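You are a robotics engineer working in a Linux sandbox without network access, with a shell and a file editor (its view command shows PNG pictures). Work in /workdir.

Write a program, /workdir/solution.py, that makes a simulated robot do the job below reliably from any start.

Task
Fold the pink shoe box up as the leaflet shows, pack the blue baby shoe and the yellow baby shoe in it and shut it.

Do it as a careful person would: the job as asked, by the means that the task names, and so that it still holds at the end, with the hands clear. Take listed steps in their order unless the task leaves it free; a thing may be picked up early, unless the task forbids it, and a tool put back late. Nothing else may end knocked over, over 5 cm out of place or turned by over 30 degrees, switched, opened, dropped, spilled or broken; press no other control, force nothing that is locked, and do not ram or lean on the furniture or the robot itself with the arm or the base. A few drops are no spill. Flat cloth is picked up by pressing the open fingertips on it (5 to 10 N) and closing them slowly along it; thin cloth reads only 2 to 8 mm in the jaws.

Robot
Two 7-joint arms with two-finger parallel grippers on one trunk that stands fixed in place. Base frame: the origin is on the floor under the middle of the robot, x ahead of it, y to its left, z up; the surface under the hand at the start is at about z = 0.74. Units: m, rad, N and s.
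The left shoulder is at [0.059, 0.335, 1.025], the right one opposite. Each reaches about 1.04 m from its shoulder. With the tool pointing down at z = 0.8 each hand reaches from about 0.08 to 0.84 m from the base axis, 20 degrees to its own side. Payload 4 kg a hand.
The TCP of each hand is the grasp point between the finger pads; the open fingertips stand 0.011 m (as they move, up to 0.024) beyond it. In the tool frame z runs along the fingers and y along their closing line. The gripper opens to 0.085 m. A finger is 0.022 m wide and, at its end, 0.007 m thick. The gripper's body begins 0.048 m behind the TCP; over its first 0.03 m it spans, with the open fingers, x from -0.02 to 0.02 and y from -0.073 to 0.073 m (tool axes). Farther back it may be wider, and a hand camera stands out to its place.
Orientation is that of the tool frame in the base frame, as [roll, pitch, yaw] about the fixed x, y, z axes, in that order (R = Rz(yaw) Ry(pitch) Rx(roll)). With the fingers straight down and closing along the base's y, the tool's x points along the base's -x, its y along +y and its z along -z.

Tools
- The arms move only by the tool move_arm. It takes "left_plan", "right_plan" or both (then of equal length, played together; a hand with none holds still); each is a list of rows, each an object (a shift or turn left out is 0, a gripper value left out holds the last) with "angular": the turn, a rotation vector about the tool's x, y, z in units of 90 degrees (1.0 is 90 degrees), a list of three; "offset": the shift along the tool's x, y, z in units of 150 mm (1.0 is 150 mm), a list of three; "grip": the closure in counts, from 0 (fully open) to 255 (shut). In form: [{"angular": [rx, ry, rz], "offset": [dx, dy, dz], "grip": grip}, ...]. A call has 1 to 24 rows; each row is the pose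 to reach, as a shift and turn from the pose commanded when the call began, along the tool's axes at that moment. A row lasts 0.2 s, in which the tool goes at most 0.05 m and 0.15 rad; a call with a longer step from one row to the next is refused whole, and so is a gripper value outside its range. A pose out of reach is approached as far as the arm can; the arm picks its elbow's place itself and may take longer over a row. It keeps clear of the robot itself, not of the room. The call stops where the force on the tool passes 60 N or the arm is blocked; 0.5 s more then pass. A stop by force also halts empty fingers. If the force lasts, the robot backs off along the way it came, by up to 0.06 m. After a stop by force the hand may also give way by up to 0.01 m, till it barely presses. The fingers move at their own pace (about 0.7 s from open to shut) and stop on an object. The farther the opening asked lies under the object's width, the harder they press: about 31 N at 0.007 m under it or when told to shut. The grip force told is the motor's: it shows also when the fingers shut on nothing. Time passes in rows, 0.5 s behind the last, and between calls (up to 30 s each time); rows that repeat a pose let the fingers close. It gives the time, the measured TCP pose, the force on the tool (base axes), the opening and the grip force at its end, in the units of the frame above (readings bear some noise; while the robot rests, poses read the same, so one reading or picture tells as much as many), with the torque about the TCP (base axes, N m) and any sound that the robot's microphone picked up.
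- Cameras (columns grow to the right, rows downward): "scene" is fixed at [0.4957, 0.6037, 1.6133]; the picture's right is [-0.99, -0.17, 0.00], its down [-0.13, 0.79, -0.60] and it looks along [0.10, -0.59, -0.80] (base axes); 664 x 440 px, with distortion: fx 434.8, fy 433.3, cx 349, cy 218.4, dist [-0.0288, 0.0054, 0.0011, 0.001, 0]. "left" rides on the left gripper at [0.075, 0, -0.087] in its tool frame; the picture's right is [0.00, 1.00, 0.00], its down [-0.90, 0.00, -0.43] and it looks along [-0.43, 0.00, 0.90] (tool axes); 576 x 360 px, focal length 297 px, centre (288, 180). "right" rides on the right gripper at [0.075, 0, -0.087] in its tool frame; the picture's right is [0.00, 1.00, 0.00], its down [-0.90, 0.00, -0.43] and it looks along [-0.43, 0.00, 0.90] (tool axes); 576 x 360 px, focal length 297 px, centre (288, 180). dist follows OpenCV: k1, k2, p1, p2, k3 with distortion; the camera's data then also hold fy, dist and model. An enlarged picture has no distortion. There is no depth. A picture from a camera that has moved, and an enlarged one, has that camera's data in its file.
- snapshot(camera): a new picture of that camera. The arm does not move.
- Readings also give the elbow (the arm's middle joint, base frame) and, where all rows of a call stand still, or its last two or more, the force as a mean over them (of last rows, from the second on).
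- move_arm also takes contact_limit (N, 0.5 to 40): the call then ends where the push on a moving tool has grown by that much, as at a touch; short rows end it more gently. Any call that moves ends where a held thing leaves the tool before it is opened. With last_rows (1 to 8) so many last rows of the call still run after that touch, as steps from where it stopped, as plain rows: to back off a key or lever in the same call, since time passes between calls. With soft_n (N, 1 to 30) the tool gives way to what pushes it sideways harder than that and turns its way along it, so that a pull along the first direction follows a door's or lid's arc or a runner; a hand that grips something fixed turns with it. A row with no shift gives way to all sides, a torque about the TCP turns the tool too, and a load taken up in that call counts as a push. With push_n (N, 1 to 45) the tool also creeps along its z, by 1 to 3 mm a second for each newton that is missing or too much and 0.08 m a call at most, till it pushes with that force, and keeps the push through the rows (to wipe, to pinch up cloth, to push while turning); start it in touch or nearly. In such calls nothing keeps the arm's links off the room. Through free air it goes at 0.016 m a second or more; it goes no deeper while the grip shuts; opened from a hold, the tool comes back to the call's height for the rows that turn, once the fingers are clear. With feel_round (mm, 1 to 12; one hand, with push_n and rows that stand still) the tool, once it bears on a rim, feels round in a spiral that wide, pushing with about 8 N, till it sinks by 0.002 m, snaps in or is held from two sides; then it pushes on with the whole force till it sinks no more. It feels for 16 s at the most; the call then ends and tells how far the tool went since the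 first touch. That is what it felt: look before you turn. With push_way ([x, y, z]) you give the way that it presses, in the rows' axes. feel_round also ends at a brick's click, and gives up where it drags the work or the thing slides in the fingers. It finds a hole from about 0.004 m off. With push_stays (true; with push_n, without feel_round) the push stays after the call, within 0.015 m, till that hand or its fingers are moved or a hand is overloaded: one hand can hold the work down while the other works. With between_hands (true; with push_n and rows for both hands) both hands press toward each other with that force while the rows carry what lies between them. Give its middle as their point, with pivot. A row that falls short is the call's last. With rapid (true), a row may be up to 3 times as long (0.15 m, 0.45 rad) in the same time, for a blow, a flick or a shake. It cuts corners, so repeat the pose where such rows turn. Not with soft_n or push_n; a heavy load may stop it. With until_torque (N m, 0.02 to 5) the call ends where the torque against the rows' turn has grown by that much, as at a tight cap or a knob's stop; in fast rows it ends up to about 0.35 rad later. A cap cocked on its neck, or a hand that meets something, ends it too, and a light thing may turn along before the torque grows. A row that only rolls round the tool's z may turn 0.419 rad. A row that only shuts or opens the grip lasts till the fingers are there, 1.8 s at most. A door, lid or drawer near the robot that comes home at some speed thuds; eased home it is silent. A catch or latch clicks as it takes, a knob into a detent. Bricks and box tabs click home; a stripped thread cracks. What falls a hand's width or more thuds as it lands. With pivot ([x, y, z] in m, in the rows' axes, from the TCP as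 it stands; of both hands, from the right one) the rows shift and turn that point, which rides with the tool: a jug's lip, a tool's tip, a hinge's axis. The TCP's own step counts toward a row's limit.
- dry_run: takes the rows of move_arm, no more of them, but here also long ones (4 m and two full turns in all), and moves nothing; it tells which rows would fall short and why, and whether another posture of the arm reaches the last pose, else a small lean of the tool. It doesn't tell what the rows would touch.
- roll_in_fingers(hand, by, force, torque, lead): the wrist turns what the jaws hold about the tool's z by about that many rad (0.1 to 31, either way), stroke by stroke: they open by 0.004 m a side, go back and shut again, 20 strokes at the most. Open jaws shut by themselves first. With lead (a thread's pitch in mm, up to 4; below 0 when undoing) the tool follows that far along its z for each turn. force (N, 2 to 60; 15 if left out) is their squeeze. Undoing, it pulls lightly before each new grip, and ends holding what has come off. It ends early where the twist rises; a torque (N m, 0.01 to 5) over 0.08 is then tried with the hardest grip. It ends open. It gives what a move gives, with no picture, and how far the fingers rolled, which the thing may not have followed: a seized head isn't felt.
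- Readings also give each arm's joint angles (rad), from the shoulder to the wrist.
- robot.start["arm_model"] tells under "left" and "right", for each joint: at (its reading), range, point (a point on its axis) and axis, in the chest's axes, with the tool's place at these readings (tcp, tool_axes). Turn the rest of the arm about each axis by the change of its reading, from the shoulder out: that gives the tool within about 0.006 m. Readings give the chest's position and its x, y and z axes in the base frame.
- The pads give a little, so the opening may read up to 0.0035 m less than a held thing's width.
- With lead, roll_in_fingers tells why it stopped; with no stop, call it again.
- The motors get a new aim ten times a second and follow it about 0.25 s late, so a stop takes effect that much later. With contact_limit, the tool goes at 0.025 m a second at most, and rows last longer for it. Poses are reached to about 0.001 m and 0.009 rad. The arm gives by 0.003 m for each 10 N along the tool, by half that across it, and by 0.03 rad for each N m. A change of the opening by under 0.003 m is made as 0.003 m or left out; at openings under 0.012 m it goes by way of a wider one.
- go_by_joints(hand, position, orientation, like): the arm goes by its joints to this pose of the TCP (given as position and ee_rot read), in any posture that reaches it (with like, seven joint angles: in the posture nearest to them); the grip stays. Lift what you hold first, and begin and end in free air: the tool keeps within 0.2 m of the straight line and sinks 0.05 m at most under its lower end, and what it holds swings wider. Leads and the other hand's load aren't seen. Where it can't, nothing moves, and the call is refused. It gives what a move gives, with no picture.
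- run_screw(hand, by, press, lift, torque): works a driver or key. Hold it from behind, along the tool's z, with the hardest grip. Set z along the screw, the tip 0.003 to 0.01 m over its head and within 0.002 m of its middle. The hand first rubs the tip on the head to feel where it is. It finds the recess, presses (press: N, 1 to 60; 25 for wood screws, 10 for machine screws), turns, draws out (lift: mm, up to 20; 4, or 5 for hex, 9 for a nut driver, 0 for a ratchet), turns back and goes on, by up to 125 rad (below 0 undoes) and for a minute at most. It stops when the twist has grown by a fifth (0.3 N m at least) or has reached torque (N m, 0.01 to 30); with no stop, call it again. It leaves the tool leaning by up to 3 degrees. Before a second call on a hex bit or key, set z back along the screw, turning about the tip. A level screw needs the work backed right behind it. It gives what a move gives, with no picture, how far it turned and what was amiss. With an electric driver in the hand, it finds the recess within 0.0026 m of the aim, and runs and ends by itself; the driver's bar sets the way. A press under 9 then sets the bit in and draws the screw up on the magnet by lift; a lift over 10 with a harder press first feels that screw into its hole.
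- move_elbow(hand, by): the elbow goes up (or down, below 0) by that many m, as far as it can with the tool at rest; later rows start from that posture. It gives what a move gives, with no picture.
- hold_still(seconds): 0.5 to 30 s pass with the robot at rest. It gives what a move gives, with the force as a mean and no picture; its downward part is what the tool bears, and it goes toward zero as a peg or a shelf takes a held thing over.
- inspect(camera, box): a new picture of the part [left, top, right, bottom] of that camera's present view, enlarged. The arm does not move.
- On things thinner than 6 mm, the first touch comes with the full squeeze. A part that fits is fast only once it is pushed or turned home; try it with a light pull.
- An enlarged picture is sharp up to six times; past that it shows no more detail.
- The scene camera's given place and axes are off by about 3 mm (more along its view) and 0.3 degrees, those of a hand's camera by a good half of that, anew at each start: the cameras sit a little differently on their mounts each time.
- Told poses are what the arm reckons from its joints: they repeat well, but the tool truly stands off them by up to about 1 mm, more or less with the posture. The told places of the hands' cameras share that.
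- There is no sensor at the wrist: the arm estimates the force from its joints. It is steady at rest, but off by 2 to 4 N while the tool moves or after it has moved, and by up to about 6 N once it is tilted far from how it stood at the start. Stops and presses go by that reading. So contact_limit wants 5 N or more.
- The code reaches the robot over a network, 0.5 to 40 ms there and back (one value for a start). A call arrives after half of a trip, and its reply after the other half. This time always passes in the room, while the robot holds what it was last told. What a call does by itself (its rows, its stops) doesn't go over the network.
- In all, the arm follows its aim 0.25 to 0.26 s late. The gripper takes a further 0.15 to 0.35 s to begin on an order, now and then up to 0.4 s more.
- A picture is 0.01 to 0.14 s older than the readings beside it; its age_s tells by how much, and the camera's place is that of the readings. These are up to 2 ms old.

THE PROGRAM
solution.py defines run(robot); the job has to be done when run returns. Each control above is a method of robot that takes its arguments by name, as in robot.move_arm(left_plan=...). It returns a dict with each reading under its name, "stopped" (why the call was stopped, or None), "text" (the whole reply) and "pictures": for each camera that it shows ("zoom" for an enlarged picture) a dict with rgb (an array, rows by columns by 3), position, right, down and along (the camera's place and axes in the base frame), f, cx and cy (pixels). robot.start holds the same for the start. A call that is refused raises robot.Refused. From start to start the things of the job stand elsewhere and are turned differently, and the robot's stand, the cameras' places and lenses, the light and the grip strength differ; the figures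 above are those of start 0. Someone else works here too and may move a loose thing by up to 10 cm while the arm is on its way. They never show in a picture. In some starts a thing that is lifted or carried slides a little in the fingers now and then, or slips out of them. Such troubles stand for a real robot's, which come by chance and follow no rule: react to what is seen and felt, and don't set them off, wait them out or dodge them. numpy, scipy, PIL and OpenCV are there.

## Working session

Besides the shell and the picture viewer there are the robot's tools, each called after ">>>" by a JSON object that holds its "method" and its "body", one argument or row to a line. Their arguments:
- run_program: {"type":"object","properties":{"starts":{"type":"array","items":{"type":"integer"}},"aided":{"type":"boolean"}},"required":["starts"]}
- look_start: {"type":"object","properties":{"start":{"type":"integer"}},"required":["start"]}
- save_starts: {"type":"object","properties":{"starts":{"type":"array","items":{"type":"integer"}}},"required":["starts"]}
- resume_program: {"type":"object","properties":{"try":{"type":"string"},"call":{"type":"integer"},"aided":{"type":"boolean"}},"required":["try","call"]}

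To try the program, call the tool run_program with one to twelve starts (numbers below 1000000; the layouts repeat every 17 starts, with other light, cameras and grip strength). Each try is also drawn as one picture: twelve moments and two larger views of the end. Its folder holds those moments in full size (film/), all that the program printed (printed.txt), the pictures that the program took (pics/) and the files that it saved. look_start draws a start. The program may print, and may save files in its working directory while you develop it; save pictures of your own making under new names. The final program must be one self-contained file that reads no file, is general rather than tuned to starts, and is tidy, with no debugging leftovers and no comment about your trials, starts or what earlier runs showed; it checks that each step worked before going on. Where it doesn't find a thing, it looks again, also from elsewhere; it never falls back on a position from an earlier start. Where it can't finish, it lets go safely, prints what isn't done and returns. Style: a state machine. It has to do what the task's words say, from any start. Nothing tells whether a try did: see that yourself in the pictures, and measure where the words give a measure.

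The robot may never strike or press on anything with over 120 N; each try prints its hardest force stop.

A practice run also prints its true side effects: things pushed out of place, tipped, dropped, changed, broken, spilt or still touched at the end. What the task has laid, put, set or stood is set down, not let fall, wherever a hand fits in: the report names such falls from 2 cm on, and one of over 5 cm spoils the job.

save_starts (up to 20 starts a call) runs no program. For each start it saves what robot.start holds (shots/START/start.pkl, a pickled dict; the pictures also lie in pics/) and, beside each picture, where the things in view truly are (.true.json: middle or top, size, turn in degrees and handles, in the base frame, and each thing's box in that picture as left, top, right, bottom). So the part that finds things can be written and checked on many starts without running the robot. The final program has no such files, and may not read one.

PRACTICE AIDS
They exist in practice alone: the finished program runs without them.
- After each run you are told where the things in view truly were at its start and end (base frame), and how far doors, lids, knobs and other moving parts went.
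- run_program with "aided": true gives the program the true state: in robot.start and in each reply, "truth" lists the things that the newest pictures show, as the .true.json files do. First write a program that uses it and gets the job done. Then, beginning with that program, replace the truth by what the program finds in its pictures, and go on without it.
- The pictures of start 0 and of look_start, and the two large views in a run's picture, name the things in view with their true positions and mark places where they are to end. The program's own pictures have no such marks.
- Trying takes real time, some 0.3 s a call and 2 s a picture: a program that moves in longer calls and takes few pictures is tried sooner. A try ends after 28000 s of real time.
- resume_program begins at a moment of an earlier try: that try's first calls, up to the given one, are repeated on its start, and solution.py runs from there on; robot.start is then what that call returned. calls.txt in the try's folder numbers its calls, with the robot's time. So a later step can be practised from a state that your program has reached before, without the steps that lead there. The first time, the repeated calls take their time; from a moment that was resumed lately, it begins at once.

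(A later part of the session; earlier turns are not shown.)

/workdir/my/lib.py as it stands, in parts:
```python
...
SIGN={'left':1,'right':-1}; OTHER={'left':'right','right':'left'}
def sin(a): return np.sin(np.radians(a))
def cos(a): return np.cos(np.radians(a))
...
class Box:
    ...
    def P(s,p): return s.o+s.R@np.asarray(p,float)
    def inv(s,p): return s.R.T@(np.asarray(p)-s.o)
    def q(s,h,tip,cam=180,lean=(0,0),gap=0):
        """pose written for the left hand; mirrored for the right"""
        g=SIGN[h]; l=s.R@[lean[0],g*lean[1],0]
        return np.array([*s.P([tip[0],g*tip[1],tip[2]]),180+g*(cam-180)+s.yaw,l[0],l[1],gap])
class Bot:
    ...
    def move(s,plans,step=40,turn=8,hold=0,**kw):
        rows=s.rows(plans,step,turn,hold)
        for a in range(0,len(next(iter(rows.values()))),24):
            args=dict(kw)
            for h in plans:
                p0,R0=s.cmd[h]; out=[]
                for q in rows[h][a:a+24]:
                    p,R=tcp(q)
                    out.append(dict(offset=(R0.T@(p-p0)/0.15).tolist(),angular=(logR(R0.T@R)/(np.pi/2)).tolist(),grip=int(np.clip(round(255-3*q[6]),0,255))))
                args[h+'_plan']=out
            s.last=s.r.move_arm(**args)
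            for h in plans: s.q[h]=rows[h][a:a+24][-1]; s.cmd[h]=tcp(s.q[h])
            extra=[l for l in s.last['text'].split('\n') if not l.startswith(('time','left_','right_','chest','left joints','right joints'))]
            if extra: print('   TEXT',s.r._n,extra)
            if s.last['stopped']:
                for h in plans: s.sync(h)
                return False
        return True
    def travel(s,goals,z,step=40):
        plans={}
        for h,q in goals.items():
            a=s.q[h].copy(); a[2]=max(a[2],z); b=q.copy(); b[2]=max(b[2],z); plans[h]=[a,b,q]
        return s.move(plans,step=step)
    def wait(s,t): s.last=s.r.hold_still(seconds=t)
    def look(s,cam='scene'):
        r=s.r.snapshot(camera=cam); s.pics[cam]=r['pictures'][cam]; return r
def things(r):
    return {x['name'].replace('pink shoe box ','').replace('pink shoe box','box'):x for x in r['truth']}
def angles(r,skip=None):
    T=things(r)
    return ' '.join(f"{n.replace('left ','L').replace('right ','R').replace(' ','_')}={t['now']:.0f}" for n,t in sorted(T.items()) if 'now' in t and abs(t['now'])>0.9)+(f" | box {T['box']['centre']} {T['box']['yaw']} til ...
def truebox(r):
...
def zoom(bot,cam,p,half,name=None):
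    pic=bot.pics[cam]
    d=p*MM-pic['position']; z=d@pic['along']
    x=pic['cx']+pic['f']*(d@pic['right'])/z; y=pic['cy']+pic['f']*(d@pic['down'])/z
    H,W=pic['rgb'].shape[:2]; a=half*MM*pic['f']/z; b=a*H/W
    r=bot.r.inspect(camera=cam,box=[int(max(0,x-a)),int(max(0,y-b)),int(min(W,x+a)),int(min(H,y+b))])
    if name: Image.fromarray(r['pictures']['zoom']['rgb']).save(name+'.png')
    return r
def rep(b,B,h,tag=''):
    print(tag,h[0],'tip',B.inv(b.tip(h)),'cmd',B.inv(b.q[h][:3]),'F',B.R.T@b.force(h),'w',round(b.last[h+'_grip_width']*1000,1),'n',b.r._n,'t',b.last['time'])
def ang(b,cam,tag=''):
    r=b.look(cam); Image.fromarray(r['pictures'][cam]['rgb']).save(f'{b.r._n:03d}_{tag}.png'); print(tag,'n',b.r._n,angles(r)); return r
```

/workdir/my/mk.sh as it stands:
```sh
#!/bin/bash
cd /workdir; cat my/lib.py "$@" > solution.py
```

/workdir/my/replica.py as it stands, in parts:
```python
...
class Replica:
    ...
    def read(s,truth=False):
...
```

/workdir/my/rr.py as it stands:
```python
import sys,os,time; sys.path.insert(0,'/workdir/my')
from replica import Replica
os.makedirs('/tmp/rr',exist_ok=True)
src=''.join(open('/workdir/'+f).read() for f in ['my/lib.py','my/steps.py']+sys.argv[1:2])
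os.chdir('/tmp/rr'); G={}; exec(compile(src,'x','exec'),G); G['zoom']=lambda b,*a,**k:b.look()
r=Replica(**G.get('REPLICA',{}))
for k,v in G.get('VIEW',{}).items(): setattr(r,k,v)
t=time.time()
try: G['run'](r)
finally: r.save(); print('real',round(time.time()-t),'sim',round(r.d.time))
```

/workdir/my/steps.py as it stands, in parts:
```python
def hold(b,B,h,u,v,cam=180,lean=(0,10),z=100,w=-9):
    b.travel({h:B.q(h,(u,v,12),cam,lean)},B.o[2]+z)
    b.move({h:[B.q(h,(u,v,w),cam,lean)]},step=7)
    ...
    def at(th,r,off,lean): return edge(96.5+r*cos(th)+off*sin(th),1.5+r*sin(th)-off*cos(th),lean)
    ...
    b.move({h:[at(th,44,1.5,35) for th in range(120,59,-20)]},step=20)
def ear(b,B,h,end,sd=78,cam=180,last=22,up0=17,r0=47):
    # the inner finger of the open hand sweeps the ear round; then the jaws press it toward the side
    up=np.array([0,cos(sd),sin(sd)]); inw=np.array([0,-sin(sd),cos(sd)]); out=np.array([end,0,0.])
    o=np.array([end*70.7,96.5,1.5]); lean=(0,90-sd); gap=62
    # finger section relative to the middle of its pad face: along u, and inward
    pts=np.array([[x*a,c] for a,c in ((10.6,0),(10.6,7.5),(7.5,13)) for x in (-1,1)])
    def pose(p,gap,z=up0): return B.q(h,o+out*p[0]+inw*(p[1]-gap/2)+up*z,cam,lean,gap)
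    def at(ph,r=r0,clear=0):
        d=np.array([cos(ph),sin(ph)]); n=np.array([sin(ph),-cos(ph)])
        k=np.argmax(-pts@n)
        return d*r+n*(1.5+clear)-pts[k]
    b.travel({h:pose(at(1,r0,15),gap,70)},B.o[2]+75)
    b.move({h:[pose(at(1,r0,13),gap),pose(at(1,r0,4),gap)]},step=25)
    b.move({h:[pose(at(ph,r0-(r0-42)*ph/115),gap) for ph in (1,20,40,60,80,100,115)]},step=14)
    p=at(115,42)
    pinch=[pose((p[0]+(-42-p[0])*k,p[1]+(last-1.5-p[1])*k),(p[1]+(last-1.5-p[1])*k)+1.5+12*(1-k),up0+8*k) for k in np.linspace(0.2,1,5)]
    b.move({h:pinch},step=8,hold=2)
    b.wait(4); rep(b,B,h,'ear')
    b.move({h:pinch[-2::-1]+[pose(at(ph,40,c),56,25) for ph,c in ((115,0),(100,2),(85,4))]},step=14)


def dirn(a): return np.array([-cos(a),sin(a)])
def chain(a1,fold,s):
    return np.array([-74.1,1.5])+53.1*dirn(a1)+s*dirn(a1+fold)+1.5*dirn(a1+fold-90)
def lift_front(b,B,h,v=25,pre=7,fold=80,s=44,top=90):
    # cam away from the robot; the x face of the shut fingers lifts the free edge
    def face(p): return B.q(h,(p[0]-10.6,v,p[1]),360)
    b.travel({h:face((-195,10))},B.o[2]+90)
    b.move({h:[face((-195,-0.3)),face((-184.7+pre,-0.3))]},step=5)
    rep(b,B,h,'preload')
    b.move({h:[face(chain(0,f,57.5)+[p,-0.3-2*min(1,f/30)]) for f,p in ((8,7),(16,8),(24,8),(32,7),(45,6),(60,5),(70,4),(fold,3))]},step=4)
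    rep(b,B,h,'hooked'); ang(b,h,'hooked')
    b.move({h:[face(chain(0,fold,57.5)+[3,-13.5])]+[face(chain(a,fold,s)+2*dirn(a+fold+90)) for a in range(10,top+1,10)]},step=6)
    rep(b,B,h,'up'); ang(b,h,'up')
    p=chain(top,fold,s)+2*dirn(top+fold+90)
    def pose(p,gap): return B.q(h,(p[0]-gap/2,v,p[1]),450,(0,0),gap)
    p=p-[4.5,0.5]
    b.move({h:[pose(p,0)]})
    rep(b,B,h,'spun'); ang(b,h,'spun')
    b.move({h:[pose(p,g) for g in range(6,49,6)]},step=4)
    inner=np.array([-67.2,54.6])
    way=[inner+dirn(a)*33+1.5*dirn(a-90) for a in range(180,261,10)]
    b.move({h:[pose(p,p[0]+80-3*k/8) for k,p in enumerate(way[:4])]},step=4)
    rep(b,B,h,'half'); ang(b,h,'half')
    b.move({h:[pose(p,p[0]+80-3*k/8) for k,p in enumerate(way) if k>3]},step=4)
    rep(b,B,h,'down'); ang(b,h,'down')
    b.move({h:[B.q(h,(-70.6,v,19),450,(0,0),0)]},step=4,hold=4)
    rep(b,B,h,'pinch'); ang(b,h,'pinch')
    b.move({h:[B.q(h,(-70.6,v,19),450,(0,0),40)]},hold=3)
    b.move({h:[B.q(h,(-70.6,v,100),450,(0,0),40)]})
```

View /workdir/my/t.png

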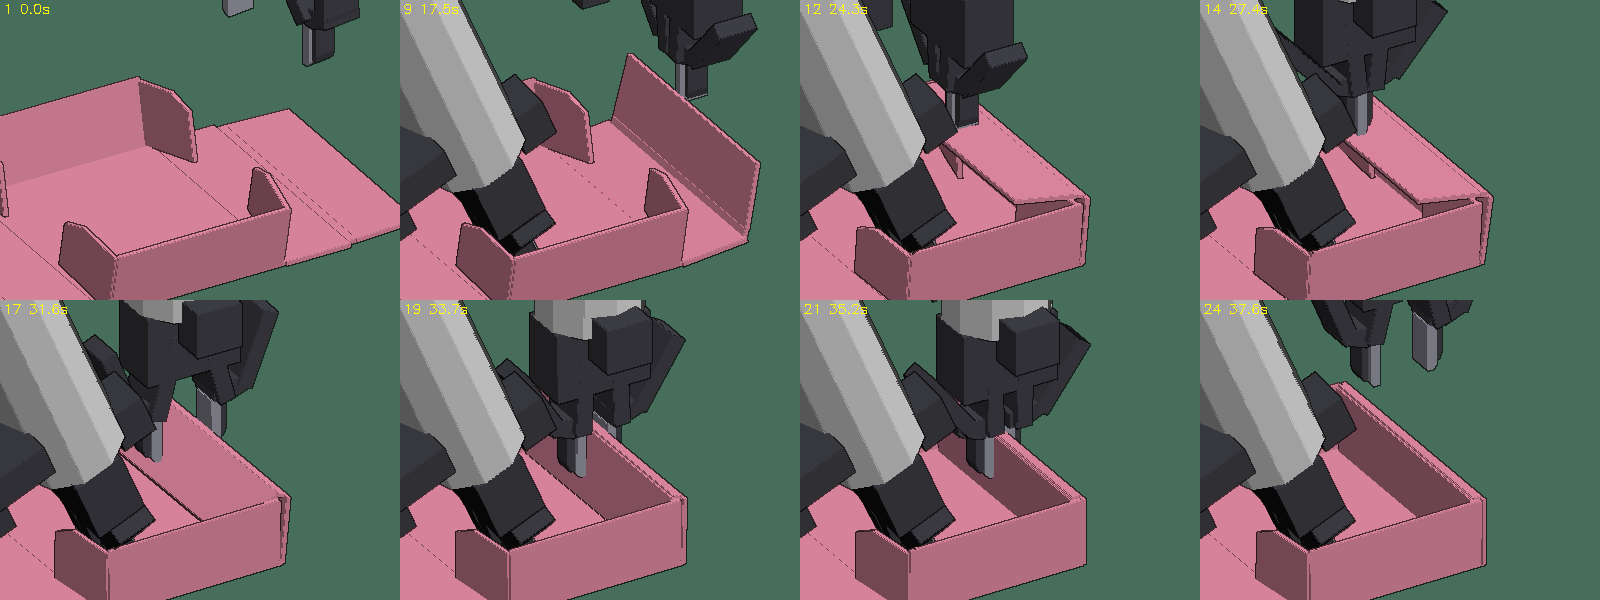

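```bash
cd /workdir; python3 - <<'E'
s=open('my/steps.py').read()
i=s.index('    b.move({h:[pose(at(ph,r0-'); j=s.index('def dirn')
s=s[:i]+'''    def arc(ph,clear=0):
        p=at(ph,r0-(r0-43)*min(1,ph/100),clear)
        return pose(p,gap if ph<=90 else min(gap,p[1]+1.5+0.3*(last-ph)),up0+6*max(0,ph-90)/50)
    b.move({h:[arc(ph) for ph in (1,20,40,60,80,95,110,122,134,last)]},step=12)
    b.wait(4); rep(b,B,h,'ear')
    b.move({h:[arc(ph,c) for ph,c in ((130,0),(110,0),(90,2),(75,4))]},step=14)
'''+s[j:]
s=s.replace('last=22,up0','last=145,up0')
open('my/steps.py','w').write(s)
E
cat > my/e4.py <<'E'
REPLICA=dict(o=(441,15),yaw=-8,sets={'side':78})
VIEW=dict(views=[(200,35)],centre=(0,0,50))
def run(robot):
    b=Bot(robot); r=b.look('scene'); B=truebox(r); print(B.o,B.yaw,angles(r))
    for h in ('right','left'):
        o=OTHER[h]
        for end in (-1,1):
            b.travel({h:B.q(h,(end*110,120,90),180,(0,11),62),o:B.q(o,(-end*35,30,90),180,(0,10))},830)
            hold(b,B,o,-end*35,30,z=0,w=-5)
            ear(b,B,h,end); r=ang(b,h,'ear')
    b.travel({h:B.q(h,(0,120,120),180) for h in SIGN},860)
    r=b.look('left'); B=truebox(r); print(B.o,B.yaw,angles(r),robot._n)
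    h='right';o='left'
    b.travel({h:B.q(h,(-195,90,120),360),o:B.q(o,(25,90,120),360,(25,0))},860)
    hold(b,B,o,25,25,360,(25,0),z=60,w=-11)
    lift_front(b,B,h); ang(b,h,'end')
    b.travel({h:B.q(h,(0,200,200),360) for h in SIGN},900)
    r=zoom(b,'scene',B.P([0,0,30]),200,'end'); print(angles(r),robot._n)
E
python3 my/rr.py my/e4.py | cut -c1-150 | grep -v ' tip '; my/mk.sh my/steps.py my/e4.py
```

```text
[441.  15. 740.] -8.0 Lside=78 Rside=78 | box [0.441, 0.015, 0.742] -98.0 tilt 0
     . 7 Rbackp>right front ear:1
ear n 10 Lside=78 Rfront_ear=84 Rside=78 | box [0.441, 0.015, 0.741] -97.9 tilt 0
     . 11 NEAR left outerm/right outerp:0
     . 16 Rbackp>right back ear:1
ear n 19 Lside=78 Rback_ear=84 Rfront_ear=84 Rside=78 | box [0.441, 0.015, 0.741] -98.0 tilt 0
     . 25 Lbackm>left front ear:1
ear n 28 Lfront_ear=84 Lside=78 Rback_ear=84 Rfront_ear=84 Rside=78 | box [0.442, 0.015, 0.741] -98.2 tilt 0
     . 34 Lbackm>left back ear:1
ear n 37 Lback_ear=84 Lfront_ear=84 Lside=78 Rback_ear=84 Rfront_ear=84 Rside=78 | box [0.441, 0.015, 0.741] -98.1 tilt 0
[441.1  15.  740. ] -8.126050825822519 Lback_ear=84 Lfront_ear=84 Lside=78 Rback_ear=84 Rfront_ear=84 Rside=78 | box [0.441, 0.015, 0.741] -98.1 tilt 
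hooked n 47 front_wall=5 inner_wall=7 Lback_ear=84 Lfront_ear=84 Lside=78 Rback_ear=84 Rfront_ear=84 Rside=78 wall_top=66 | box [0.443, 0.015, 0.741] 
     . 48 NEAR left pod/right cam:27
     . 49 NEAR left pod/right cam:23 NEAR left base/right cam:16
up n 50 front_wall=85 inner_wall=7 Lback_ear=84 Lfront_ear=107 Lside=84 Rback_ear=84 Rfront_ear=107 Rside=84 wall_top=79 | box [0.444, 0.014, 0.741] -
     . 51 NEAR left base/right cam:21 NEAR left pod/right outerm:3
spun n 52 front_wall=81 inner_wall=7 Lback_ear=84 Lfront_ear=97 Lside=86 Rback_ear=84 Rfront_ear=98 Rside=86 wall_top=84 | box [0.444, 0.014, 0.741] -
     . 53 NEAR left pod/right outerm:16
     . 54 NEAR left pod/right outerm:18
half n 55 front_wall=87 inner_wall=25 Lback_ear=84 Lfront_ear=89 Lside=90 Rback_ear=84 Rfront_ear=89 Rside=90 wall_top=92 | box [0.443, 0.014, 0.741] 
     . 56 NEAR left pod/right outerm:18
down n 57 front_wall=89 inner_wall=70 Lback_ear=84 Lfront_ear=90 Lside=90 Rback_ear=84 Rfront_ear=90 Rside=90 wall_top=96 | box [0.442, 0.014, 0.741] 
   [click]
     . 58 Rpadp>front wall:38
pinch n 59 front_wall=90 inner_wall=90 Lback_ear=84 Lfront_ear=90 Lside=89 Rback_ear=84 Rfront_ear=90 Rside=89 wall_top=90 | box [0.442, 0.014, 0.741]
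     . 60 NEAR left pod/right outerm:27
     . 61 NEAR left pod/right outerm:26
end n 62 front_wall=90 inner_wall=90 Lback_ear=84 Lfront_ear=90 Lside=90 Rback_ear=84 Rfront_ear=90 Rside=90 wall_top=90 | box [0.442, 0.014, 0.741] -
     . 63 NEAR left pod/right outerm:24
front_wall=90 inner_wall=90 Lback_ear=84 Lfront_ear=90 Lside=90 Rback_ear=84 Rfront_ear=90 Rside=90 wall_top=90 | box [0.442, 0.014, 0.741] -97.9 tilt
real 17 sim 110
```

>>> {"method": "resume_program", "body": {
  "try": "013_start15",
  "call": 22,
  "aided": true
}}

```text
start 15: the program ran to its end; ended at 174 s after 65 calls; force stops 1, the hardest at 60 N; side effects: none; picture: runs/015_start15/film.png
truly, at the start (base frame, m): pink shoe box middle [0.441, 0.015, 0.741], turned -98.0 degrees; blue baby shoe middle [0.403, 0.27, 0.755], turned -162.0 degrees; pink shoe box inside top [0.442, 0.015, 0.743], turned -98.0 degrees; yellow baby shoe middle [0.401, -0.229, 0.755], turned 150.0 degrees; pink shoe box left back ear middle [0.557, 0.123, 0.741], turned to 0.0 degrees (shut 90.0, open 0.0); pink shoe box left side middle [0.458, 0.137, 0.741], turned to 0.0 degrees (shut 90.0, open 0.0); pink shoe box right back ear middle [0.522, -0.121, 0.741], turned to 0.0 degrees (shut 90.0, open 0.0); pink shoe box right side middle [0.423, -0.107, 0.741], turned to 0.0 degrees (shut 90.0, open 0.0); pink shoe box left lid wing middle [0.654, 0.098, 0.741], turned to 0.0 degrees (shut 90.0, open 0.0); pink shoe box left front ear middle [0.359, 0.151, 0.741], turned to -0.0 degrees (shut 90.0, open 0.0); pink shoe box right lid wing middle [0.622, -0.124, 0.741], turned to 0.0 degrees (shut 90.0, open 0.0); duster middle [0.564, 0.555, 0.759], its own corners [[0.633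, 0.6, 0.741], [0.612, 0.526, 0.758], [0.474, 0.504, 0.741], [0.477, 0.587, 0.751]], 24% lying open; pink shoe box right front ear middle [0.324, -0.092, 0.741], turned to -0.0 degrees (shut 90.0, open 0.0); pink shoe box back wall middle [0.54, 0.001, 0.741], turned to -0.0 degrees (shut 90.0, open 0.0); pink shoe box lid middle [0.635, -0.013, 0.741], turned to 0.0 degrees (shut 90.0, open 0.0); pink shoe box front wall middle [0.341, 0.03, 0.741], turned to -0.0 degrees (shut 90.0, open 0.0)
truly, at the end (base frame, m): pink shoe box middle [0.448, 0.013, 0.741], turned -99.0 degrees; blue baby shoe middle [0.403, 0.27, 0.755], turned -162.0 degrees; pink shoe box inside top [0.449, 0.012, 0.743], turned -99.0 degrees; yellow baby shoe middle [0.401, -0.229, 0.755], turned 150.0 degrees; pink shoe box right side middle [0.432, -0.088, 0.768], turned to 79.0 degrees (shut 90.0, open 0.0); pink shoe box left side middle [0.463, 0.113, 0.768], turned to 78.8 degrees (shut 90.0, open 0.0); pink shoe box right front ear middle [0.364, -0.048, 0.773], turned to 84.7 degrees (shut 90.0, open 0.0); pink shoe box right back ear middle [0.51, -0.071, 0.773], turned to 82.6 degrees (shut 90.0, open 0.0); pink shoe box left front ear middle [0.385, 0.096, 0.773], turned to 82.7 degrees (shut 90.0, open 0.0); pink shoe box left back ear middle [0.531, 0.074, 0.773], turned to 85.0 degrees (shut 90.0, open 0.0); pink shoe box inner wall middle [0.352, 0.027, 0.814], turned to 18.8 degrees (shut 90.0, open 0.0); pink shoe box wall top middle [0.342, 0.029, 0.787], turned to 40.7 degrees (shut 90.0, open 0.0); pink shoe box front wall middle [0.358, 0.026, 0.763], turned to 52.0 degrees (shut 90.0, open 0.0); pink shoe box right lid wing middle [0.628, -0.128, 0.742], turned to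 0.0 degrees (shut 90.0, open 0.0); pink shoe box back wall middle [0.547, -0.003, 0.742], turned to 0.0 degrees (shut 90.0, open 0.0); pink shoe box left lid wing middle [0.662, 0.093, 0.742], turned to 0.0 degrees (shut 90.0, open 0.0)
truly, parts that move: pink shoe box left back ear turns from 90 (shut) to 0 (open) degrees: 0 at the start, -0.2 to 147.6 on the way, 85 at the end; pink shoe box left side turns from 90 (shut) to 0 (open) degrees: 0 at the start, 0 to 134.2 on the way, 78.8 at the end; pink shoe box right back ear turns from 90 (shut) to 0 (open) degrees: 0 at the start, -0.7 to 143.6 on the way, 82.6 at the end; pink shoe box right side turns from 90 (shut) to 0 (open) degrees: 0 at the start, 0 to 134.5 on the way, 79 at the end; pink shoe box left lid wing turns from 90 (shut) to 0 (open) degrees: 0 at the start, 0 to 0 on the way, 0 at the end; pink shoe box left front ear turns from 90 (shut) to 0 (open) degrees: -0 at the start, -0.2 to 122.9 on the way, 82.7 at the end; pink shoe box right lid wing turns from 90 (shut) to 0 (open) degrees: 0 at the start, 0 to 0 on the way, 0 at the end; pink shoe box right front ear turns from 90 (shut) to 0 (open) degrees: -0 at the start, -0.7 to 146.7 on the way, 84.7 at the end
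78 | box [0.443, 0.015, 0.741] -99.0 tilt 0
[443.   15.4 740. ] -8.936049053810768 Lback_ear=85 Lfront_ear=72 Lside=75 Rback_ear=83 Rfront_ear=85 Rside=78 | box [0.443, 0.015, 0.741] -99.0 tilt 0 41
preload r tip [-193.1  -26.7   -0.4] cmd [-188.3  -25.    -0.3] F [-9.3 -0.9  0.8] w 0.0 n 47 t 143.8
hooked r tip [-146.8  -25.5   55.7] cmd [-146.3  -25.    55.6] F [-2.2  0.7  2. ] w 0.0 n 48 t 148.7
hooked n 49 front_wall=7 inner_wall=14 Lback_ear=85 Lfront_ear=72 Lside=75 Rback_ear=83 Rfront_ear=85 Rside=78 wall_top=58 | box [0.447, 0.013, 0.741] -99.0 tilt 0
up r tip [-39.1 -24.6  64.1] cmd [-41.3 -25.   61.7] F [-1.1  1.7  6.5] w 0.0 n 51 t 155.8
up n 52 front_wall=93 inner_wall=11 Lback_ear=85 Lfront_ear=121 Lside=79 Rback_ear=83 Rfront_ear=113 Rside=82 wall_top=65 | box [0.447, 0.013, 0.741] -99.0 tilt 0
spun r tip [-32.8 -24.6  63.1] cmd [-35.2 -25.   61.2] F [-0.3  0.6  5. ] w 0.0 n 53 t 159.3
spun n 54 front_wall=93 inner_wall=12 Lback_ear=85 Lfront_ear=121 Lside=80 Rback_ear=83 Rfront_ear=113 Rside=82 wall_top=66 | box [0.447, 0.013, 0.741] -99.0 tilt 0
half r tip [-50.  -24.5  50.5] cmd [-58.4 -25.   39.4] F [ 4.4 -4.  21.8] w 42.0 n 56 t 163.8
half n 57 front_wall=91 inner_wall=21 Lback_ear=85 Lfront_ear=123 Lside=91 Rback_ear=83 Rfront_ear=110 Rside=89 wall_top=76 | box [0.447, 0.013, 0.741] -99.0 tilt 0
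down r tip [-53.7 -24.3  50.7] cmd [-68.5 -25.   22.4] F [  7.8 -12.4  51.1] w 32.0 n 58 t 166.1
down n 59 front_wall=91 inner_wall=28 Lback_ear=85 Lfront_ear=122 Lside=92 Rback_ear=83 Rfront_ear=106 Rside=90 wall_top=72 | box [0.447, 0.013, 0.741] -99.0 tilt 0
pinch r tip [-54.4 -24.4  50.5] cmd [-70.6 -25.   19. ] F [  8.6 -13.6  56.1] w 31.6 n 60 t 167.8
pinch n 61 front_wall=91 inner_wall=35 Lback_ear=85 Lfront_ear=120 Lside=92 Rback_ear=83 Rfront_ear=95 Rside=90 wall_top=68 | box [0.447, 0.013, 0.741] -99.0 tilt 0
   TEXT 62 ['stops so far: 1, the hardest at 60 N', 'stopped in row 2 (right hand): the force on the tool passed its limit at 60 N (the readings are from after the stop); the commanded pose is now the measured one']
   TEXT 63 ['stops so far: 1, the hardest at 60 N']
end n 64 front_wall=52 inner_wall=19 Lback_ear=85 Lfront_ear=83 Lside=79 Rback_ear=83 Rfront_ear=85 Rside=79 wall_top=41 | box [0.448, 0.013, 0.741] -99.0 tilt 0
   TEXT 65 ['stops so far: 1, the hardest at 60 N']
front_wall=52 inner_wall=19 Lback_ear=85 Lfront_ear=83 Lside=79 Rback_ear=83 Rfront_ear=85 Rside=79 wall_top=41 | box [0.448, 0.013, 0.741] -99.0 tilt 0 66
```

```bash
cd /workdir; grep -n "ear" runs/015_start15/printed.txt | cut -c1-140 | head -8; python3 - <<'E'
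s=open('my/steps.py').read()
s=s[:s.index('def dirn')]
s+='''
def dirn(a): return np.array([-cos(a),sin(a)])
def chain(a1,psi,s):
    return np.array([-74.1,1.5])+53.1*dirn(a1)+7*dirn(min(a1+82,a1+(psi-a1)*0.85))+(s-7)*dirn(psi)+1.5*dirn(psi-90)
def hook_front(b,B,h,v=25,pre=6,s=44):
    # cam away from the robot; the x face of the shut fingers lifts the free edge
    o=OTHER[h]; held=b.q[o].copy(); brace=held.copy(); brace[:3]+=B.R@[-3,0,0]
    def face(p): return B.q(h,(p[0]-10.6,v,p[1]),360)
    b.travel({h:face((-195,10))},B.o[2]+90)
    b.move({h:[face((-195,-0.3)),face((-184.7,-0.3)),face((-184.7+pre,-0.3))],o:[held,held,brace]},step=5)
    rep(b,B,h,'preload'); rep(b,B,o,'holder')
    way=[face(chain(0,f,57.5)+[p,-0.3-2*min(1,f/30)]) for f,p in ((8,6),(16,7),(24,7),(32,6),(45,5),(60,4),(70,3),(80,3))]
    b.move({h:way,o:[brace]*4+[(brace+held)/2,held]},step=4)
    b.move({h:[face(chain(0,80,57.5)+[3,-13.5]),face(chain(2,92,s)+[3,0]),face(chain(4,104,s)+[3,0])]},step=5)
    rep(b,B,h,'hooked'); ang(b,h,'hooked')
def roll_front(b,B,h,v=25,s=44,top=76):
    def face(p): return B.q(h,(p[0]-10.6,v,p[1]),360)
    def at(a,psi): return chain(a,psi,s)+2*dirn(psi+90)
    b.move({h:[face(at(a,a+100-4*a/top)) for a in np.linspace(12,top,7)]},step=6)
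    rep(b,B,h,'up'); ang(b,h,'up')
    def pose(p,gap): return B.q(h,(p[0]-gap/2,v,p[1]),450,(0,0),gap)
    p=at(top,top+96)-[4.5,0.5]
    b.move({h:[pose(p,0)]})
    b.move({h:[pose(p,g) for g in range(6,55,6)]},step=4)
    rep(b,B,h,'open'); ang(b,h,'open')
    way=[]
    for k in np.linspace(0.1,1,10):
        a=top+(88-top)*k; psi=top+96+(260-top-96)*k; p=chain(a,psi,s-4.5)+1.5*dirn(psi+90)
        way.append(pose(p,p[0]+75.6+53*cos(a)+5*(1-k)+1))
    for i in (0,3,6):
        b.move({h:way[i:i+3+(i==6)]},step=4,contact_limit=25)
        rep(b,B,h,'down'); ang(b,h,'down')
    w=B.inv(b.q[h][:3])[2]
    b.move({h:[B.q(h,(-70.6,v,w),450,(0,0),0)]},step=4,hold=4)
    rep(b,B,h,'pinch'); ang(b,h,'pinch')
    b.move({h:[B.q(h,(-70.6,v,w),450,(0,0),40)]},hold=3)
    b.move({h:[B.q(h,(-70.6,v,100),450,(0,0),40)]})
'''
open('my/steps.py','w').write(s)
E
cat > my/e5.py <<'E'
REPLICA=dict(o=(441,15),yaw=-8,sets={'side':76,'ear':83,'left front ear':72})
VIEW=dict(views=[(60,30)],centre=(-60,0,50),verbose=1,scale=1.4)
def run(robot):
    b=Bot(robot); r=b.look('left'); B=truebox(r); print(B.o,B.yaw,angles(r))
    h='right';o='left'
    b.travel({h:B.q(h,(-195,90,120),360),o:B.q(o,(25,90,120),360,(28,0))},860)
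    hold(b,B,o,28,25,360,(28,0),z=60,w=-11)
    hook_front(b,B,h); roll_front(b,B,h); ang(b,h,'end')
    b.travel({h:B.q(h,(0,200,200),360) for h in SIGN},900)
    r=zoom(b,'scene',B.P([0,0,30]),200,'end'); print(angles(r),robot._n)
E
sed -i "s/ for n,t in sorted(T.items()) if 'now' in t and abs(t\['now'\])>0.9)/ for n,t in sorted(T.items()) if 'now' in t and abs(t['now'])>0.9 and not any(k in n for k in SKIP))/; s/^def things(r):/SKIP=['back ear']\ndef things(r):/" my/lib.py
python3 my/rr.py my/e5.py | cut -c1-150| grep -v ' tip '; my/mk.sh my/steps.py my/e5.py
```

```text
2:ear r tip [-45.4 -89.6  27.1] cmd [-46.9 -89.5  27.1] F [-0.8 -2.   0. ] w 27.6 n 10 t 71.3
3:ear n 12 Lside=78 Rfront_ear=85 Rside=79 | box [0.443, 0.015, 0.741] -99.0 tilt 0
4:ear r tip [ 48.8 -89.7  26.6] cmd [ 46.9 -89.5  27.1] F [ 1.7 -1.5  0.6] w 27.6 n 19 t 90.8
5:ear n 21 Lside=78 Rback_ear=83 Rfront_ear=85 Rside=79 | box [0.443, 0.015, 0.741] -99.0 tilt 0
6:ear l tip [-48.5  88.2  16.4] cmd [-46.9  89.5  27.1] F [-1.1 -0.2 -2.7] w 28.1 n 28 t 108.7
7:ear n 30 Lfront_ear=72 Lside=76 Rback_ear=83 Rfront_ear=85 Rside=79 | box [0.443, 0.015, 0.741] -99.0 tilt 0
8:ear l tip [45.6 88.4 15.6] cmd [46.9 89.5 27.1] F [ 2.8 -1.  -0.7] w 28.1 n 37 t 126.4
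9:ear n 39 Lback_ear=85 Lside=75 Rback_ear=83 Rfront_ear=85 Rside=78 | box [0.443, 0.015, 0.741] -99.0 tilt 0
[441.  15. 740.] -8.0 Lfront_ear=72 Lside=76 Rfront_ear=83 Rside=76 | box [0.441, 0.015, 0.742] -98.0 tilt 0
hooked n 10 front_wall=6 inner_wall=7 Lfront_ear=72 Lside=76 Rfront_ear=83 Rside=76 wall_top=85 | box [0.443, 0.015, 0.741] -97.7 tilt 0
     . 11 NEAR left pod/right cam:21
up n 12 front_wall=71 inner_wall=7 Lfront_ear=107 Lside=82 Rfront_ear=110 Rside=81 wall_top=90 | box [0.444, 0.014, 0.741] -97.6 tilt 0
     . 13 NEAR left pod/right cam:29 NEAR left pod/right outerm:22
     . 14 NEAR left pod/right outerm:26
open n 15 front_wall=68 inner_wall=7 Lfront_ear=88 Lside=88 Rfront_ear=96 Rside=86 wall_top=95 | box [0.444, 0.014, 0.741] -97.3 tilt 0
down n 17 front_wall=76 inner_wall=27 Lfront_ear=89 Lside=90 Rfront_ear=94 Rside=90 wall_top=83 | box [0.444, 0.014, 0.741] -97.2 tilt 0
     . 18 NEAR left pod/right outerm:26
down n 19 front_wall=87 inner_wall=56 Lfront_ear=89 Lside=90 Rfront_ear=89 Rside=90 wall_top=84 | box [0.442, 0.014, 0.741] -97.6 tilt 0
     . 20 NEAR left pod/right outerm:28
down n 21 front_wall=89 inner_wall=73 Lfront_ear=90 Lside=90 Rfront_ear=90 Rside=90 wall_top=96 | box [0.441, 0.015, 0.741] -98.2 tilt 0
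   [click]
     . 22 Rpadp>front wall:36
pinch n 23 front_wall=90 inner_wall=90 Lfront_ear=90 Lside=90 Rfront_ear=90 Rside=90 wall_top=90 | box [0.441, 0.015, 0.741] -98.1 tilt 0
end n 26 front_wall=90 inner_wall=90 Lfront_ear=90 Lside=89 Rfront_ear=90 Rside=89 wall_top=90 | box [0.442, 0.015, 0.741] -98.1 tilt 0
front_wall=90 inner_wall=90 Lfront_ear=90 Lside=89 Rfront_ear=90 Rside=89 wall_top=90 | box [0.442, 0.015, 0.741] -98.1 tilt 0 28
real 7 sim 42
```

>>> {"method": "resume_program", "body": {
  "try": "015_start15",
  "call": 40,
  "aided": true
}}

```text
start 15: the program ran to its end; ended at 141 s after 29 calls; force stops 1, the hardest at 61 N; side effects: none; picture: runs/016_start15/film.png
truly, at the start (base frame, m): pink shoe box middle [0.441, 0.015, 0.741], turned -98.0 degrees; blue baby shoe middle [0.403, 0.27, 0.755], turned -162.0 degrees; pink shoe box inside top [0.442, 0.015, 0.743], turned -98.0 degrees; yellow baby shoe middle [0.401, -0.229, 0.755], turned 150.0 degrees; pink shoe box left back ear middle [0.557, 0.123, 0.741], turned to 0.0 degrees (shut 90.0, open 0.0); pink shoe box left side middle [0.458, 0.137, 0.741], turned to 0.0 degrees (shut 90.0, open 0.0); pink shoe box right back ear middle [0.522, -0.121, 0.741], turned to 0.0 degrees (shut 90.0, open 0.0); pink shoe box right side middle [0.423, -0.107, 0.741], turned to 0.0 degrees (shut 90.0, open 0.0); pink shoe box left lid wing middle [0.654, 0.098, 0.741], turned to 0.0 degrees (shut 90.0, open 0.0); pink shoe box left front ear middle [0.359, 0.151, 0.741], turned to -0.0 degrees (shut 90.0, open 0.0); pink shoe box right lid wing middle [0.622, -0.124, 0.741], turned to 0.0 degrees (shut 90.0, open 0.0); duster middle [0.564, 0.555, 0.759],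 its own corners [[0.633, 0.6, 0.741], [0.612, 0.526, 0.758], [0.474, 0.504, 0.741], [0.477, 0.587, 0.751]], 24% lying open; pink shoe box right front ear middle [0.324, -0.092, 0.741], turned to -0.0 degrees (shut 90.0, open 0.0); pink shoe box back wall middle [0.54, 0.001, 0.741], turned to -0.0 degrees (shut 90.0, open 0.0); pink shoe box lid middle [0.635, -0.013, 0.741], turned to 0.0 degrees (shut 90.0, open 0.0); pink shoe box front wall middle [0.341, 0.03, 0.741], turned to -0.0 degrees (shut 90.0, open 0.0)
truly, at the end (base frame, m): pink shoe box middle [0.286, -0.066, 0.742], turned -3.0 degrees; blue baby shoe middle [0.403, 0.271, 0.755], turned -163.0 degrees; pink shoe box inside top [0.286, -0.064, 0.743], turned -3.0 degrees; yellow baby shoe middle [0.306, -0.294, 0.755], turned 132.0 degrees; pink shoe box right front ear middle [0.355, -0.143, 0.773], turned to 84.5 degrees (shut 90.0, open 0.0); pink shoe box right side middle [0.388, -0.072, 0.768], turned to 79.0 degrees (shut 90.0, open 0.0); pink shoe box front wall middle [0.281, -0.166, 0.742], turned to -0.0 degrees (shut 90.0, open 0.0); pink shoe box wall top middle [0.279, -0.196, 0.742], turned to 0.3 degrees (shut 90.0, open 0.0); pink shoe box inner wall middle [0.277, -0.225, 0.742], turned to 0.2 degrees (shut 90.0, open 0.0); pink shoe box right lid wing middle [0.41, 0.127, 0.742], turned to 0.1 degrees (shut 90.0, open 0.0); pink shoe box right back ear middle [0.363, -0.005, 0.773], turned to 100.3 degrees (shut 90.0, open 0.0); pink shoe box lid flap middle [0.303, 0.221, 0.742], turned to 0.4 degrees (shut 90.0, open 0.0); pink shoe box left front ear middle [0.179, -0.16, 0.768], turned to 1.3 degrees (shut 90.0, open 0.0); pink shoe box lid middle [0.298, 0.13, 0.742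], turned to -0.0 degrees (shut 90.0, open 0.0); pink shoe box left side middle [0.184, -0.06, 0.768], turned to 77.2 degrees (shut 90.0, open 0.0); pink shoe box back wall middle [0.292, 0.035, 0.742], turned to 0.0 degrees (shut 90.0, open 0.0)
truly, parts that move: pink shoe box left back ear turns from 90 (shut) to 0 (open) degrees: 0 at the start, -0.2 to 0 on the way, -0.2 at the end; pink shoe box left side turns from 90 (shut) to 0 (open) degrees: 0 at the start, 0 to 78.2 on the way, 77.2 at the end; pink shoe box right back ear turns from 90 (shut) to 0 (open) degrees: 0 at the start, -0.7 to 172 on the way, 100.3 at the end; pink shoe box right side turns from 90 (shut) to 0 (open) degrees: 0 at the start, 0 to 92 on the way, 79 at the end; pink shoe box left lid wing turns from 90 (shut) to 0 (open) degrees: 0 at the start, -0.8 to 0.1 on the way, -0.8 at the end; pink shoe box left front ear turns from 90 (shut) to 0 (open) degrees: -0 at the start, -0.2 to 1.3 on the way, 1.3 at the end; pink shoe box right lid wing turns from 90 (shut) to 0 (open) degrees: 0 at the start, 0 to 0.1 on the way, 0.1 at the end; pink shoe box right front ear turns from 90 (shut) to 0 (open) degrees: -0 at the start, -0.7 to 146.7 on the way, 84.5 at the end
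preload r tip [-196.4  -15.    21.9] cmd [-189.3  -25.    -0.3] F [-16.9  -0.4  52.4] w 5.6 n 9 t 108.3
holder l tip [26.2 25.7  5.1] cmd [ 25.  25. -11.] F [2.8 0.9 1.1] w 0.0 n 9 t 108.3
   TEXT 10 ['stops so far: 1, the hardest at 61 N']
   TEXT 11 ['stops so far: 1, the hardest at 61 N']
hooked r tip [-128.2  -27.    46.3] cmd [-127.7  -25.    48.5] F [ 0.6 -0.3  1. ] w 5.6 n 11 t 116.1
hooked n 12 Lside=77 Rfront_ear=84 Rside=84 | box [0.369, -0.092, 0.754] 86.0 tilt 7
   TEXT 13 ['stops so far: 1, the hardest at 61 N']
up r tip [-70.1 -27.6  56.5] cmd [-54.4 -25.   60.3] F [-24.4  -0.9   4.7] w 5.6 n 13 t 120.1
up n 14 Lside=77 Rfront_ear=95 Rside=82 | box [0.431, -0.099, 0.766] 88.0 tilt 8
   TEXT 15 ['stops so far: 1, the hardest at 61 N']
   TEXT 16 ['stops so far: 1, the hardest at 61 N']
open r tip [-75.4 -27.1  58.2] cmd [-75.3 -25.   59.8] F [ 2.8 -0.9  2.1] w 54.5 n 16 t 125.7
open n 17 Lside=77 Rfront_ear=84 Rside=84 | box [0.288, -0.066, 0.745] -3.0 tilt 4
   TEXT 18 ['stops so far: 1, the hardest at 61 N']
down r tip [-63.3 -26.1  51.9] cmd [-67.9 -25.   45.7] F [ 3.1 -2.6 13.6] w 44.0 n 18 t 128.1
down n 19 Lside=77 Rfront_ear=84 Rside=77 | box [0.287, -0.066, 0.742] -3.0 tilt 0
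   TEXT 20 ['stops so far: 1, the hardest at 61 N', 'stopped in row 3 (right hand): the held thing left the tool; the commanded pose is now the measured one']
down r tip [-57.5 -25.5  51. ] cmd [-57.5 -25.5  50.5] F [0.8 0.2 3. ] w 38.4 n 20 t 129.7
down n 21 Lside=77 Rfront_ear=84 Rside=74 | box [0.287, -0.066, 0.741] -3.0 tilt 0
   TEXT 22 ['stops so far: 1, the hardest at 61 N', "stopped in row 7 (right hand): the force on the tool changed by as much as was asked; the commanded pose now lies on the row's line, as far along as the tool got"]
down r tip [-54.6 -25.1  51.3] cmd [-54.5 -25.1  50.8] F [ 0.4 -0.5  5.8] w 27.2 n 22 t 131.8
down n 23 Lside=77 Rfront_ear=84 Rside=76 | box [0.287, -0.065, 0.742] -3.0 tilt 0
   TEXT 24 ['stops so far: 1, the hardest at 61 N']
pinch r tip [-70.3 -24.4  51.1] cmd [-70.6 -25.   50.8] F [ 4.2 -1.9  6.3] w 0.0 n 24 t 134.2
pinch n 25 Lside=77 Rfront_ear=84 Rside=92 | box [0.286, -0.065, 0.742] -3.0 tilt 0
   TEXT 26 ['stops so far: 1, the hardest at 61 N']
   TEXT 27 ['stops so far: 1, the hardest at 61 N']
end n 28 Lside=77 Rfront_ear=84 Rside=79 | box [0.286, -0.066, 0.742] -3.0 tilt 0
   TEXT 29 ['stops so far: 1, the hardest at 61 N']
Lfront_ear=1 Lside=77 Rfront_ear=84 Rside=79 | box [0.286, -0.066, 0.742] -3.0 tilt 0 30
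```

```bash
cd /workdir; sed -n '58,66p' runs/015_start15/calls.txt | tr '\n' ';'; sed -i "s/if not l.startswith(('time',/if not l.startswith(('stops so far','time',/" my/lib.py; my/mk.sh my/steps.py my/e5.py
```

```text
58 126.4 s hold_still;59 128.1 s move_arm;60 128.1 s snapshot;61 130.6 s move_arm;62 130.6 s snapshot;63 136.1 s move_arm;64 137.2 s move_arm;65 139.0 s move_arm;66 140.3 s move_arm;
```

>>> {"method": "resume_program", "body": {
  "try": "015_start15",
  "call": 62,
  "aided": true
}}

```text
start 15: the program ran to its end; ended at 178 s after 29 calls; force stops 0; side effects: none; picture: runs/017_start15/film.png
truly, at the start (base frame, m): pink shoe box middle [0.441, 0.015, 0.741], turned -98.0 degrees; blue baby shoe middle [0.403, 0.27, 0.755], turned -162.0 degrees; pink shoe box inside top [0.442, 0.015, 0.743], turned -98.0 degrees; yellow baby shoe middle [0.401, -0.229, 0.755], turned 150.0 degrees; pink shoe box left back ear middle [0.557, 0.123, 0.741], turned to 0.0 degrees (shut 90.0, open 0.0); pink shoe box left side middle [0.458, 0.137, 0.741], turned to 0.0 degrees (shut 90.0, open 0.0); pink shoe box right back ear middle [0.522, -0.121, 0.741], turned to 0.0 degrees (shut 90.0, open 0.0); pink shoe box right side middle [0.423, -0.107, 0.741], turned to 0.0 degrees (shut 90.0, open 0.0); pink shoe box left lid wing middle [0.654, 0.098, 0.741], turned to 0.0 degrees (shut 90.0, open 0.0); pink shoe box left front ear middle [0.359, 0.151, 0.741], turned to -0.0 degrees (shut 90.0, open 0.0); pink shoe box right lid wing middle [0.622, -0.124, 0.741], turned to 0.0 degrees (shut 90.0, open 0.0); duster middle [0.564, 0.555, 0.759], its own corners [[0.633, 0.6, 0.741], [0.612, 0.526, 0.758], [0.474, 0.504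, 0.741], [0.477, 0.587, 0.751]], 24% lying open; pink shoe box right front ear middle [0.324, -0.092, 0.741], turned to -0.0 degrees (shut 90.0, open 0.0); pink shoe box back wall middle [0.54, 0.001, 0.741], turned to -0.0 degrees (shut 90.0, open 0.0); pink shoe box lid middle [0.635, -0.013, 0.741], turned to 0.0 degrees (shut 90.0, open 0.0); pink shoe box front wall middle [0.341, 0.03, 0.741], turned to -0.0 degrees (shut 90.0, open 0.0)
truly, at the end (base frame, m): pink shoe box middle [0.445, 0.013, 0.741], turned -98.0 degrees; blue baby shoe middle [0.403, 0.27, 0.755], turned -162.0 degrees; pink shoe box inside top [0.447, 0.013, 0.743], turned -98.0 degrees; yellow baby shoe middle [0.401, -0.229, 0.755], turned 150.0 degrees; pink shoe box right side middle [0.431, -0.087, 0.768], turned to 78.5 degrees (shut 90.0, open 0.0); pink shoe box left side middle [0.46, 0.116, 0.767], turned to 75.3 degrees (shut 90.0, open 0.0); pink shoe box right front ear middle [0.362, -0.048, 0.773], turned to 84.6 degrees (shut 90.0, open 0.0); pink shoe box left back ear middle [0.529, 0.077, 0.775], turned to 85.0 degrees (shut 90.0, open 0.0); pink shoe box left front ear middle [0.378, 0.1, 0.774], turned to 72.0 degrees (shut 90.0, open 0.0); pink shoe box right back ear middle [0.508, -0.07, 0.773], turned to 82.7 degrees (shut 90.0, open 0.0); pink shoe box left lid wing middle [0.659, 0.095, 0.742], turned to 0.0 degrees (shut 90.0, open 0.0); pink shoe box right lid wing middle [0.626, -0.127, 0.742], turned to 0.0 degrees (shut 90.0, open 0.0); pink shoe box front wall middle [0.346, 0.028, 0.741], turned to -0.0 degrees (shut 90.0, open 0.0); pink shoe box back wall middle [0.545, -0.001, 0.742], turned to 0.0 degrees (shut 90.0, open 0.0); pink shoe box wall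 top middle [0.316, 0.033, 0.743], turned to 16.8 degrees (shut 90.0, open 0.0); pink shoe box inner wall middle [0.288, 0.037, 0.751], turned to -0.0 degrees (shut 90.0, open 0.0)
truly, parts that move: pink shoe box left back ear turns from 90 (shut) to 0 (open) degrees: 0 at the start, -0.2 to 147.6 on the way, 85 at the end; pink shoe box left side turns from 90 (shut) to 0 (open) degrees: 0 at the start, 0 to 78.2 on the way, 75.3 at the end; pink shoe box right back ear turns from 90 (shut) to 0 (open) degrees: 0 at the start, 0 to 143.6 on the way, 82.7 at the end; pink shoe box right side turns from 90 (shut) to 0 (open) degrees: 0 at the start, 0 to 79.5 on the way, 78.5 at the end; pink shoe box left lid wing turns from 90 (shut) to 0 (open) degrees: 0 at the start, 0 to 0 on the way, 0 at the end; pink shoe box left front ear turns from 90 (shut) to 0 (open) degrees: -0 at the start, -0.2 to 144.3 on the way, 72 at the end; pink shoe box right lid wing turns from 90 (shut) to 0 (open) degrees: 0 at the start, 0 to 0 on the way, 0 at the end; pink shoe box right front ear turns from 90 (shut) to 0 (open) degrees: -0 at the start, -0 to 84.6 on the way, 84.6 at the end
[443.   15.4 740. ] -8.936049053810768 Lfront_ear=72 Lside=75 Rfront_ear=85 Rside=78 | box [0.443, 0.015, 0.741] -99.0 tilt 0
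preload r tip [-194.6  -24.8    0.2] cmd [-189.3  -25.    -0.3] F [-9.1  0.2  2.9] w 0.0 n 9 t 144.9
holder l tip [29.7 25.   7. ] cmd [ 25.  25. -11.] F [-3.3  3.5 30.2] w 0.0 n 9 t 144.9
hooked r tip [-126.8  -24.1   48.8] cmd [-127.7  -25.    48.5] F [0.5 1.  1.3] w 0.0 n 11 t 152.9
hooked n 12 Lfront_ear=72 Lside=75 Rfront_ear=85 Rside=78 wall_top=17 | box [0.446, 0.014, 0.741] -98.0 tilt 0
up r tip [-54.1 -24.4  60.6] cmd [-54.4 -25.   60.3] F [0.7 0.6 0.6] w 0.0 n 13 t 156.9
up n 14 Lfront_ear=72 Lside=75 Rfront_ear=85 Rside=78 wall_top=17 | box [0.446, 0.014, 0.741] -98.0 tilt 0
open r tip [-75.1 -24.   60.5] cmd [-75.3 -25.   59.8] F [ 1.8  1.1 -0.2] w 53.6 n 16 t 162.6
open n 17 Lfront_ear=72 Lside=75 Rfront_ear=85 Rside=78 wall_top=17 | box [0.446, 0.013, 0.741] -98.0 tilt 0
down r tip [-67.5 -24.2  45.8] cmd [-67.9 -25.   45.7] F [ 0.1 -0.8  1.5] w 42.8 n 18 t 165.0
down n 19 Lfront_ear=72 Lside=75 Rfront_ear=85 Rside=78 wall_top=17 | box [0.446, 0.013, 0.741] -98.0 tilt 0
down r tip [-67.9 -24.4  33. ] cmd [-67.7 -25.   33.1] F [-0.1 -0.7  1.7] w 34.4 n 20 t 166.7
down n 21 Lfront_ear=72 Lside=75 Rfront_ear=85 Rside=78 wall_top=17 | box [0.446, 0.013, 0.741] -98.0 tilt 0
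down r tip [-71.  -24.5  23.8] cmd [-70.9 -25.   23.8] F [2.3 0.8 0.5] w 14.9 n 22 t 168.3
down n 23 Lfront_ear=72 Lside=75 Rfront_ear=85 Rside=78 wall_top=17 | box [0.446, 0.013, 0.741] -98.0 tilt 0
pinch r tip [-70.3 -24.2  23.8] cmd [-70.6 -25.   23.8] F [ 1.8 -0.5  3.3] w 0.0 n 24 t 170.4
pinch n 25 Lfront_ear=72 Lside=75 Rfront_ear=85 Rside=78 wall_top=17 | box [0.446, 0.013, 0.741] -98.0 tilt 0
end n 28 Lfront_ear=72 Lside=75 Rfront_ear=85 Rside=78 wall_top=17 | box [0.446, 0.013, 0.741] -98.0 tilt 0
Lfront_ear=72 Lside=75 Rfront_ear=85 Rside=78 wall_top=17 | box [0.445, 0.013, 0.741] -98.0 tilt 0 30
```

```bash
cd /workdir; python3 - <<'E'
s=open('my/steps.py').read()
s=s.replace("B.R@[-3,0,0]","B.R@[-6,0,0]")
s=s.replace("((8,6),(16,7),(24,7),(32,6),(45,5),(60,4),(70,3),(80,3))","((8,7),(16,9),(24,10),(32,10),(45,9),(60,6),(70,4),(80,3))")
s=s.replace("-0.3-2*min(1,f/30)]","-0.3-5*min(1,f/55)]")
s=s.replace("o:[brace]*4+[(brace+held)/2,held]","o:[brace]*5+[(brace+held)/2,held]")
open('my/steps.py','w').write(s)
E
python3 my/rr.py my/e5.py | cut -c1-150| grep  'hooked\|end'; my/mk.sh my/steps.py my/e5.py
```

```text
hooked r tip [-130.8  -25.    49.2] cmd [-127.7  -25.    48.5] F [-4.  -0.   1.8] w 0 n 9 t 19.6
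hooked n 10 front_wall=5 inner_wall=7 Lfront_ear=72 Lside=76 Rfront_ear=83 Rside=76 wall_top=87 | box [0.443, 0.015, 0.741] -97.7 tilt 0
end n 26 front_wall=42 inner_wall=13 Lfront_ear=72 Lside=76 Rfront_ear=83 Rside=76 wall_top=56 | box [0.445, 0.014, 0.741] -97.2 tilt 0
```

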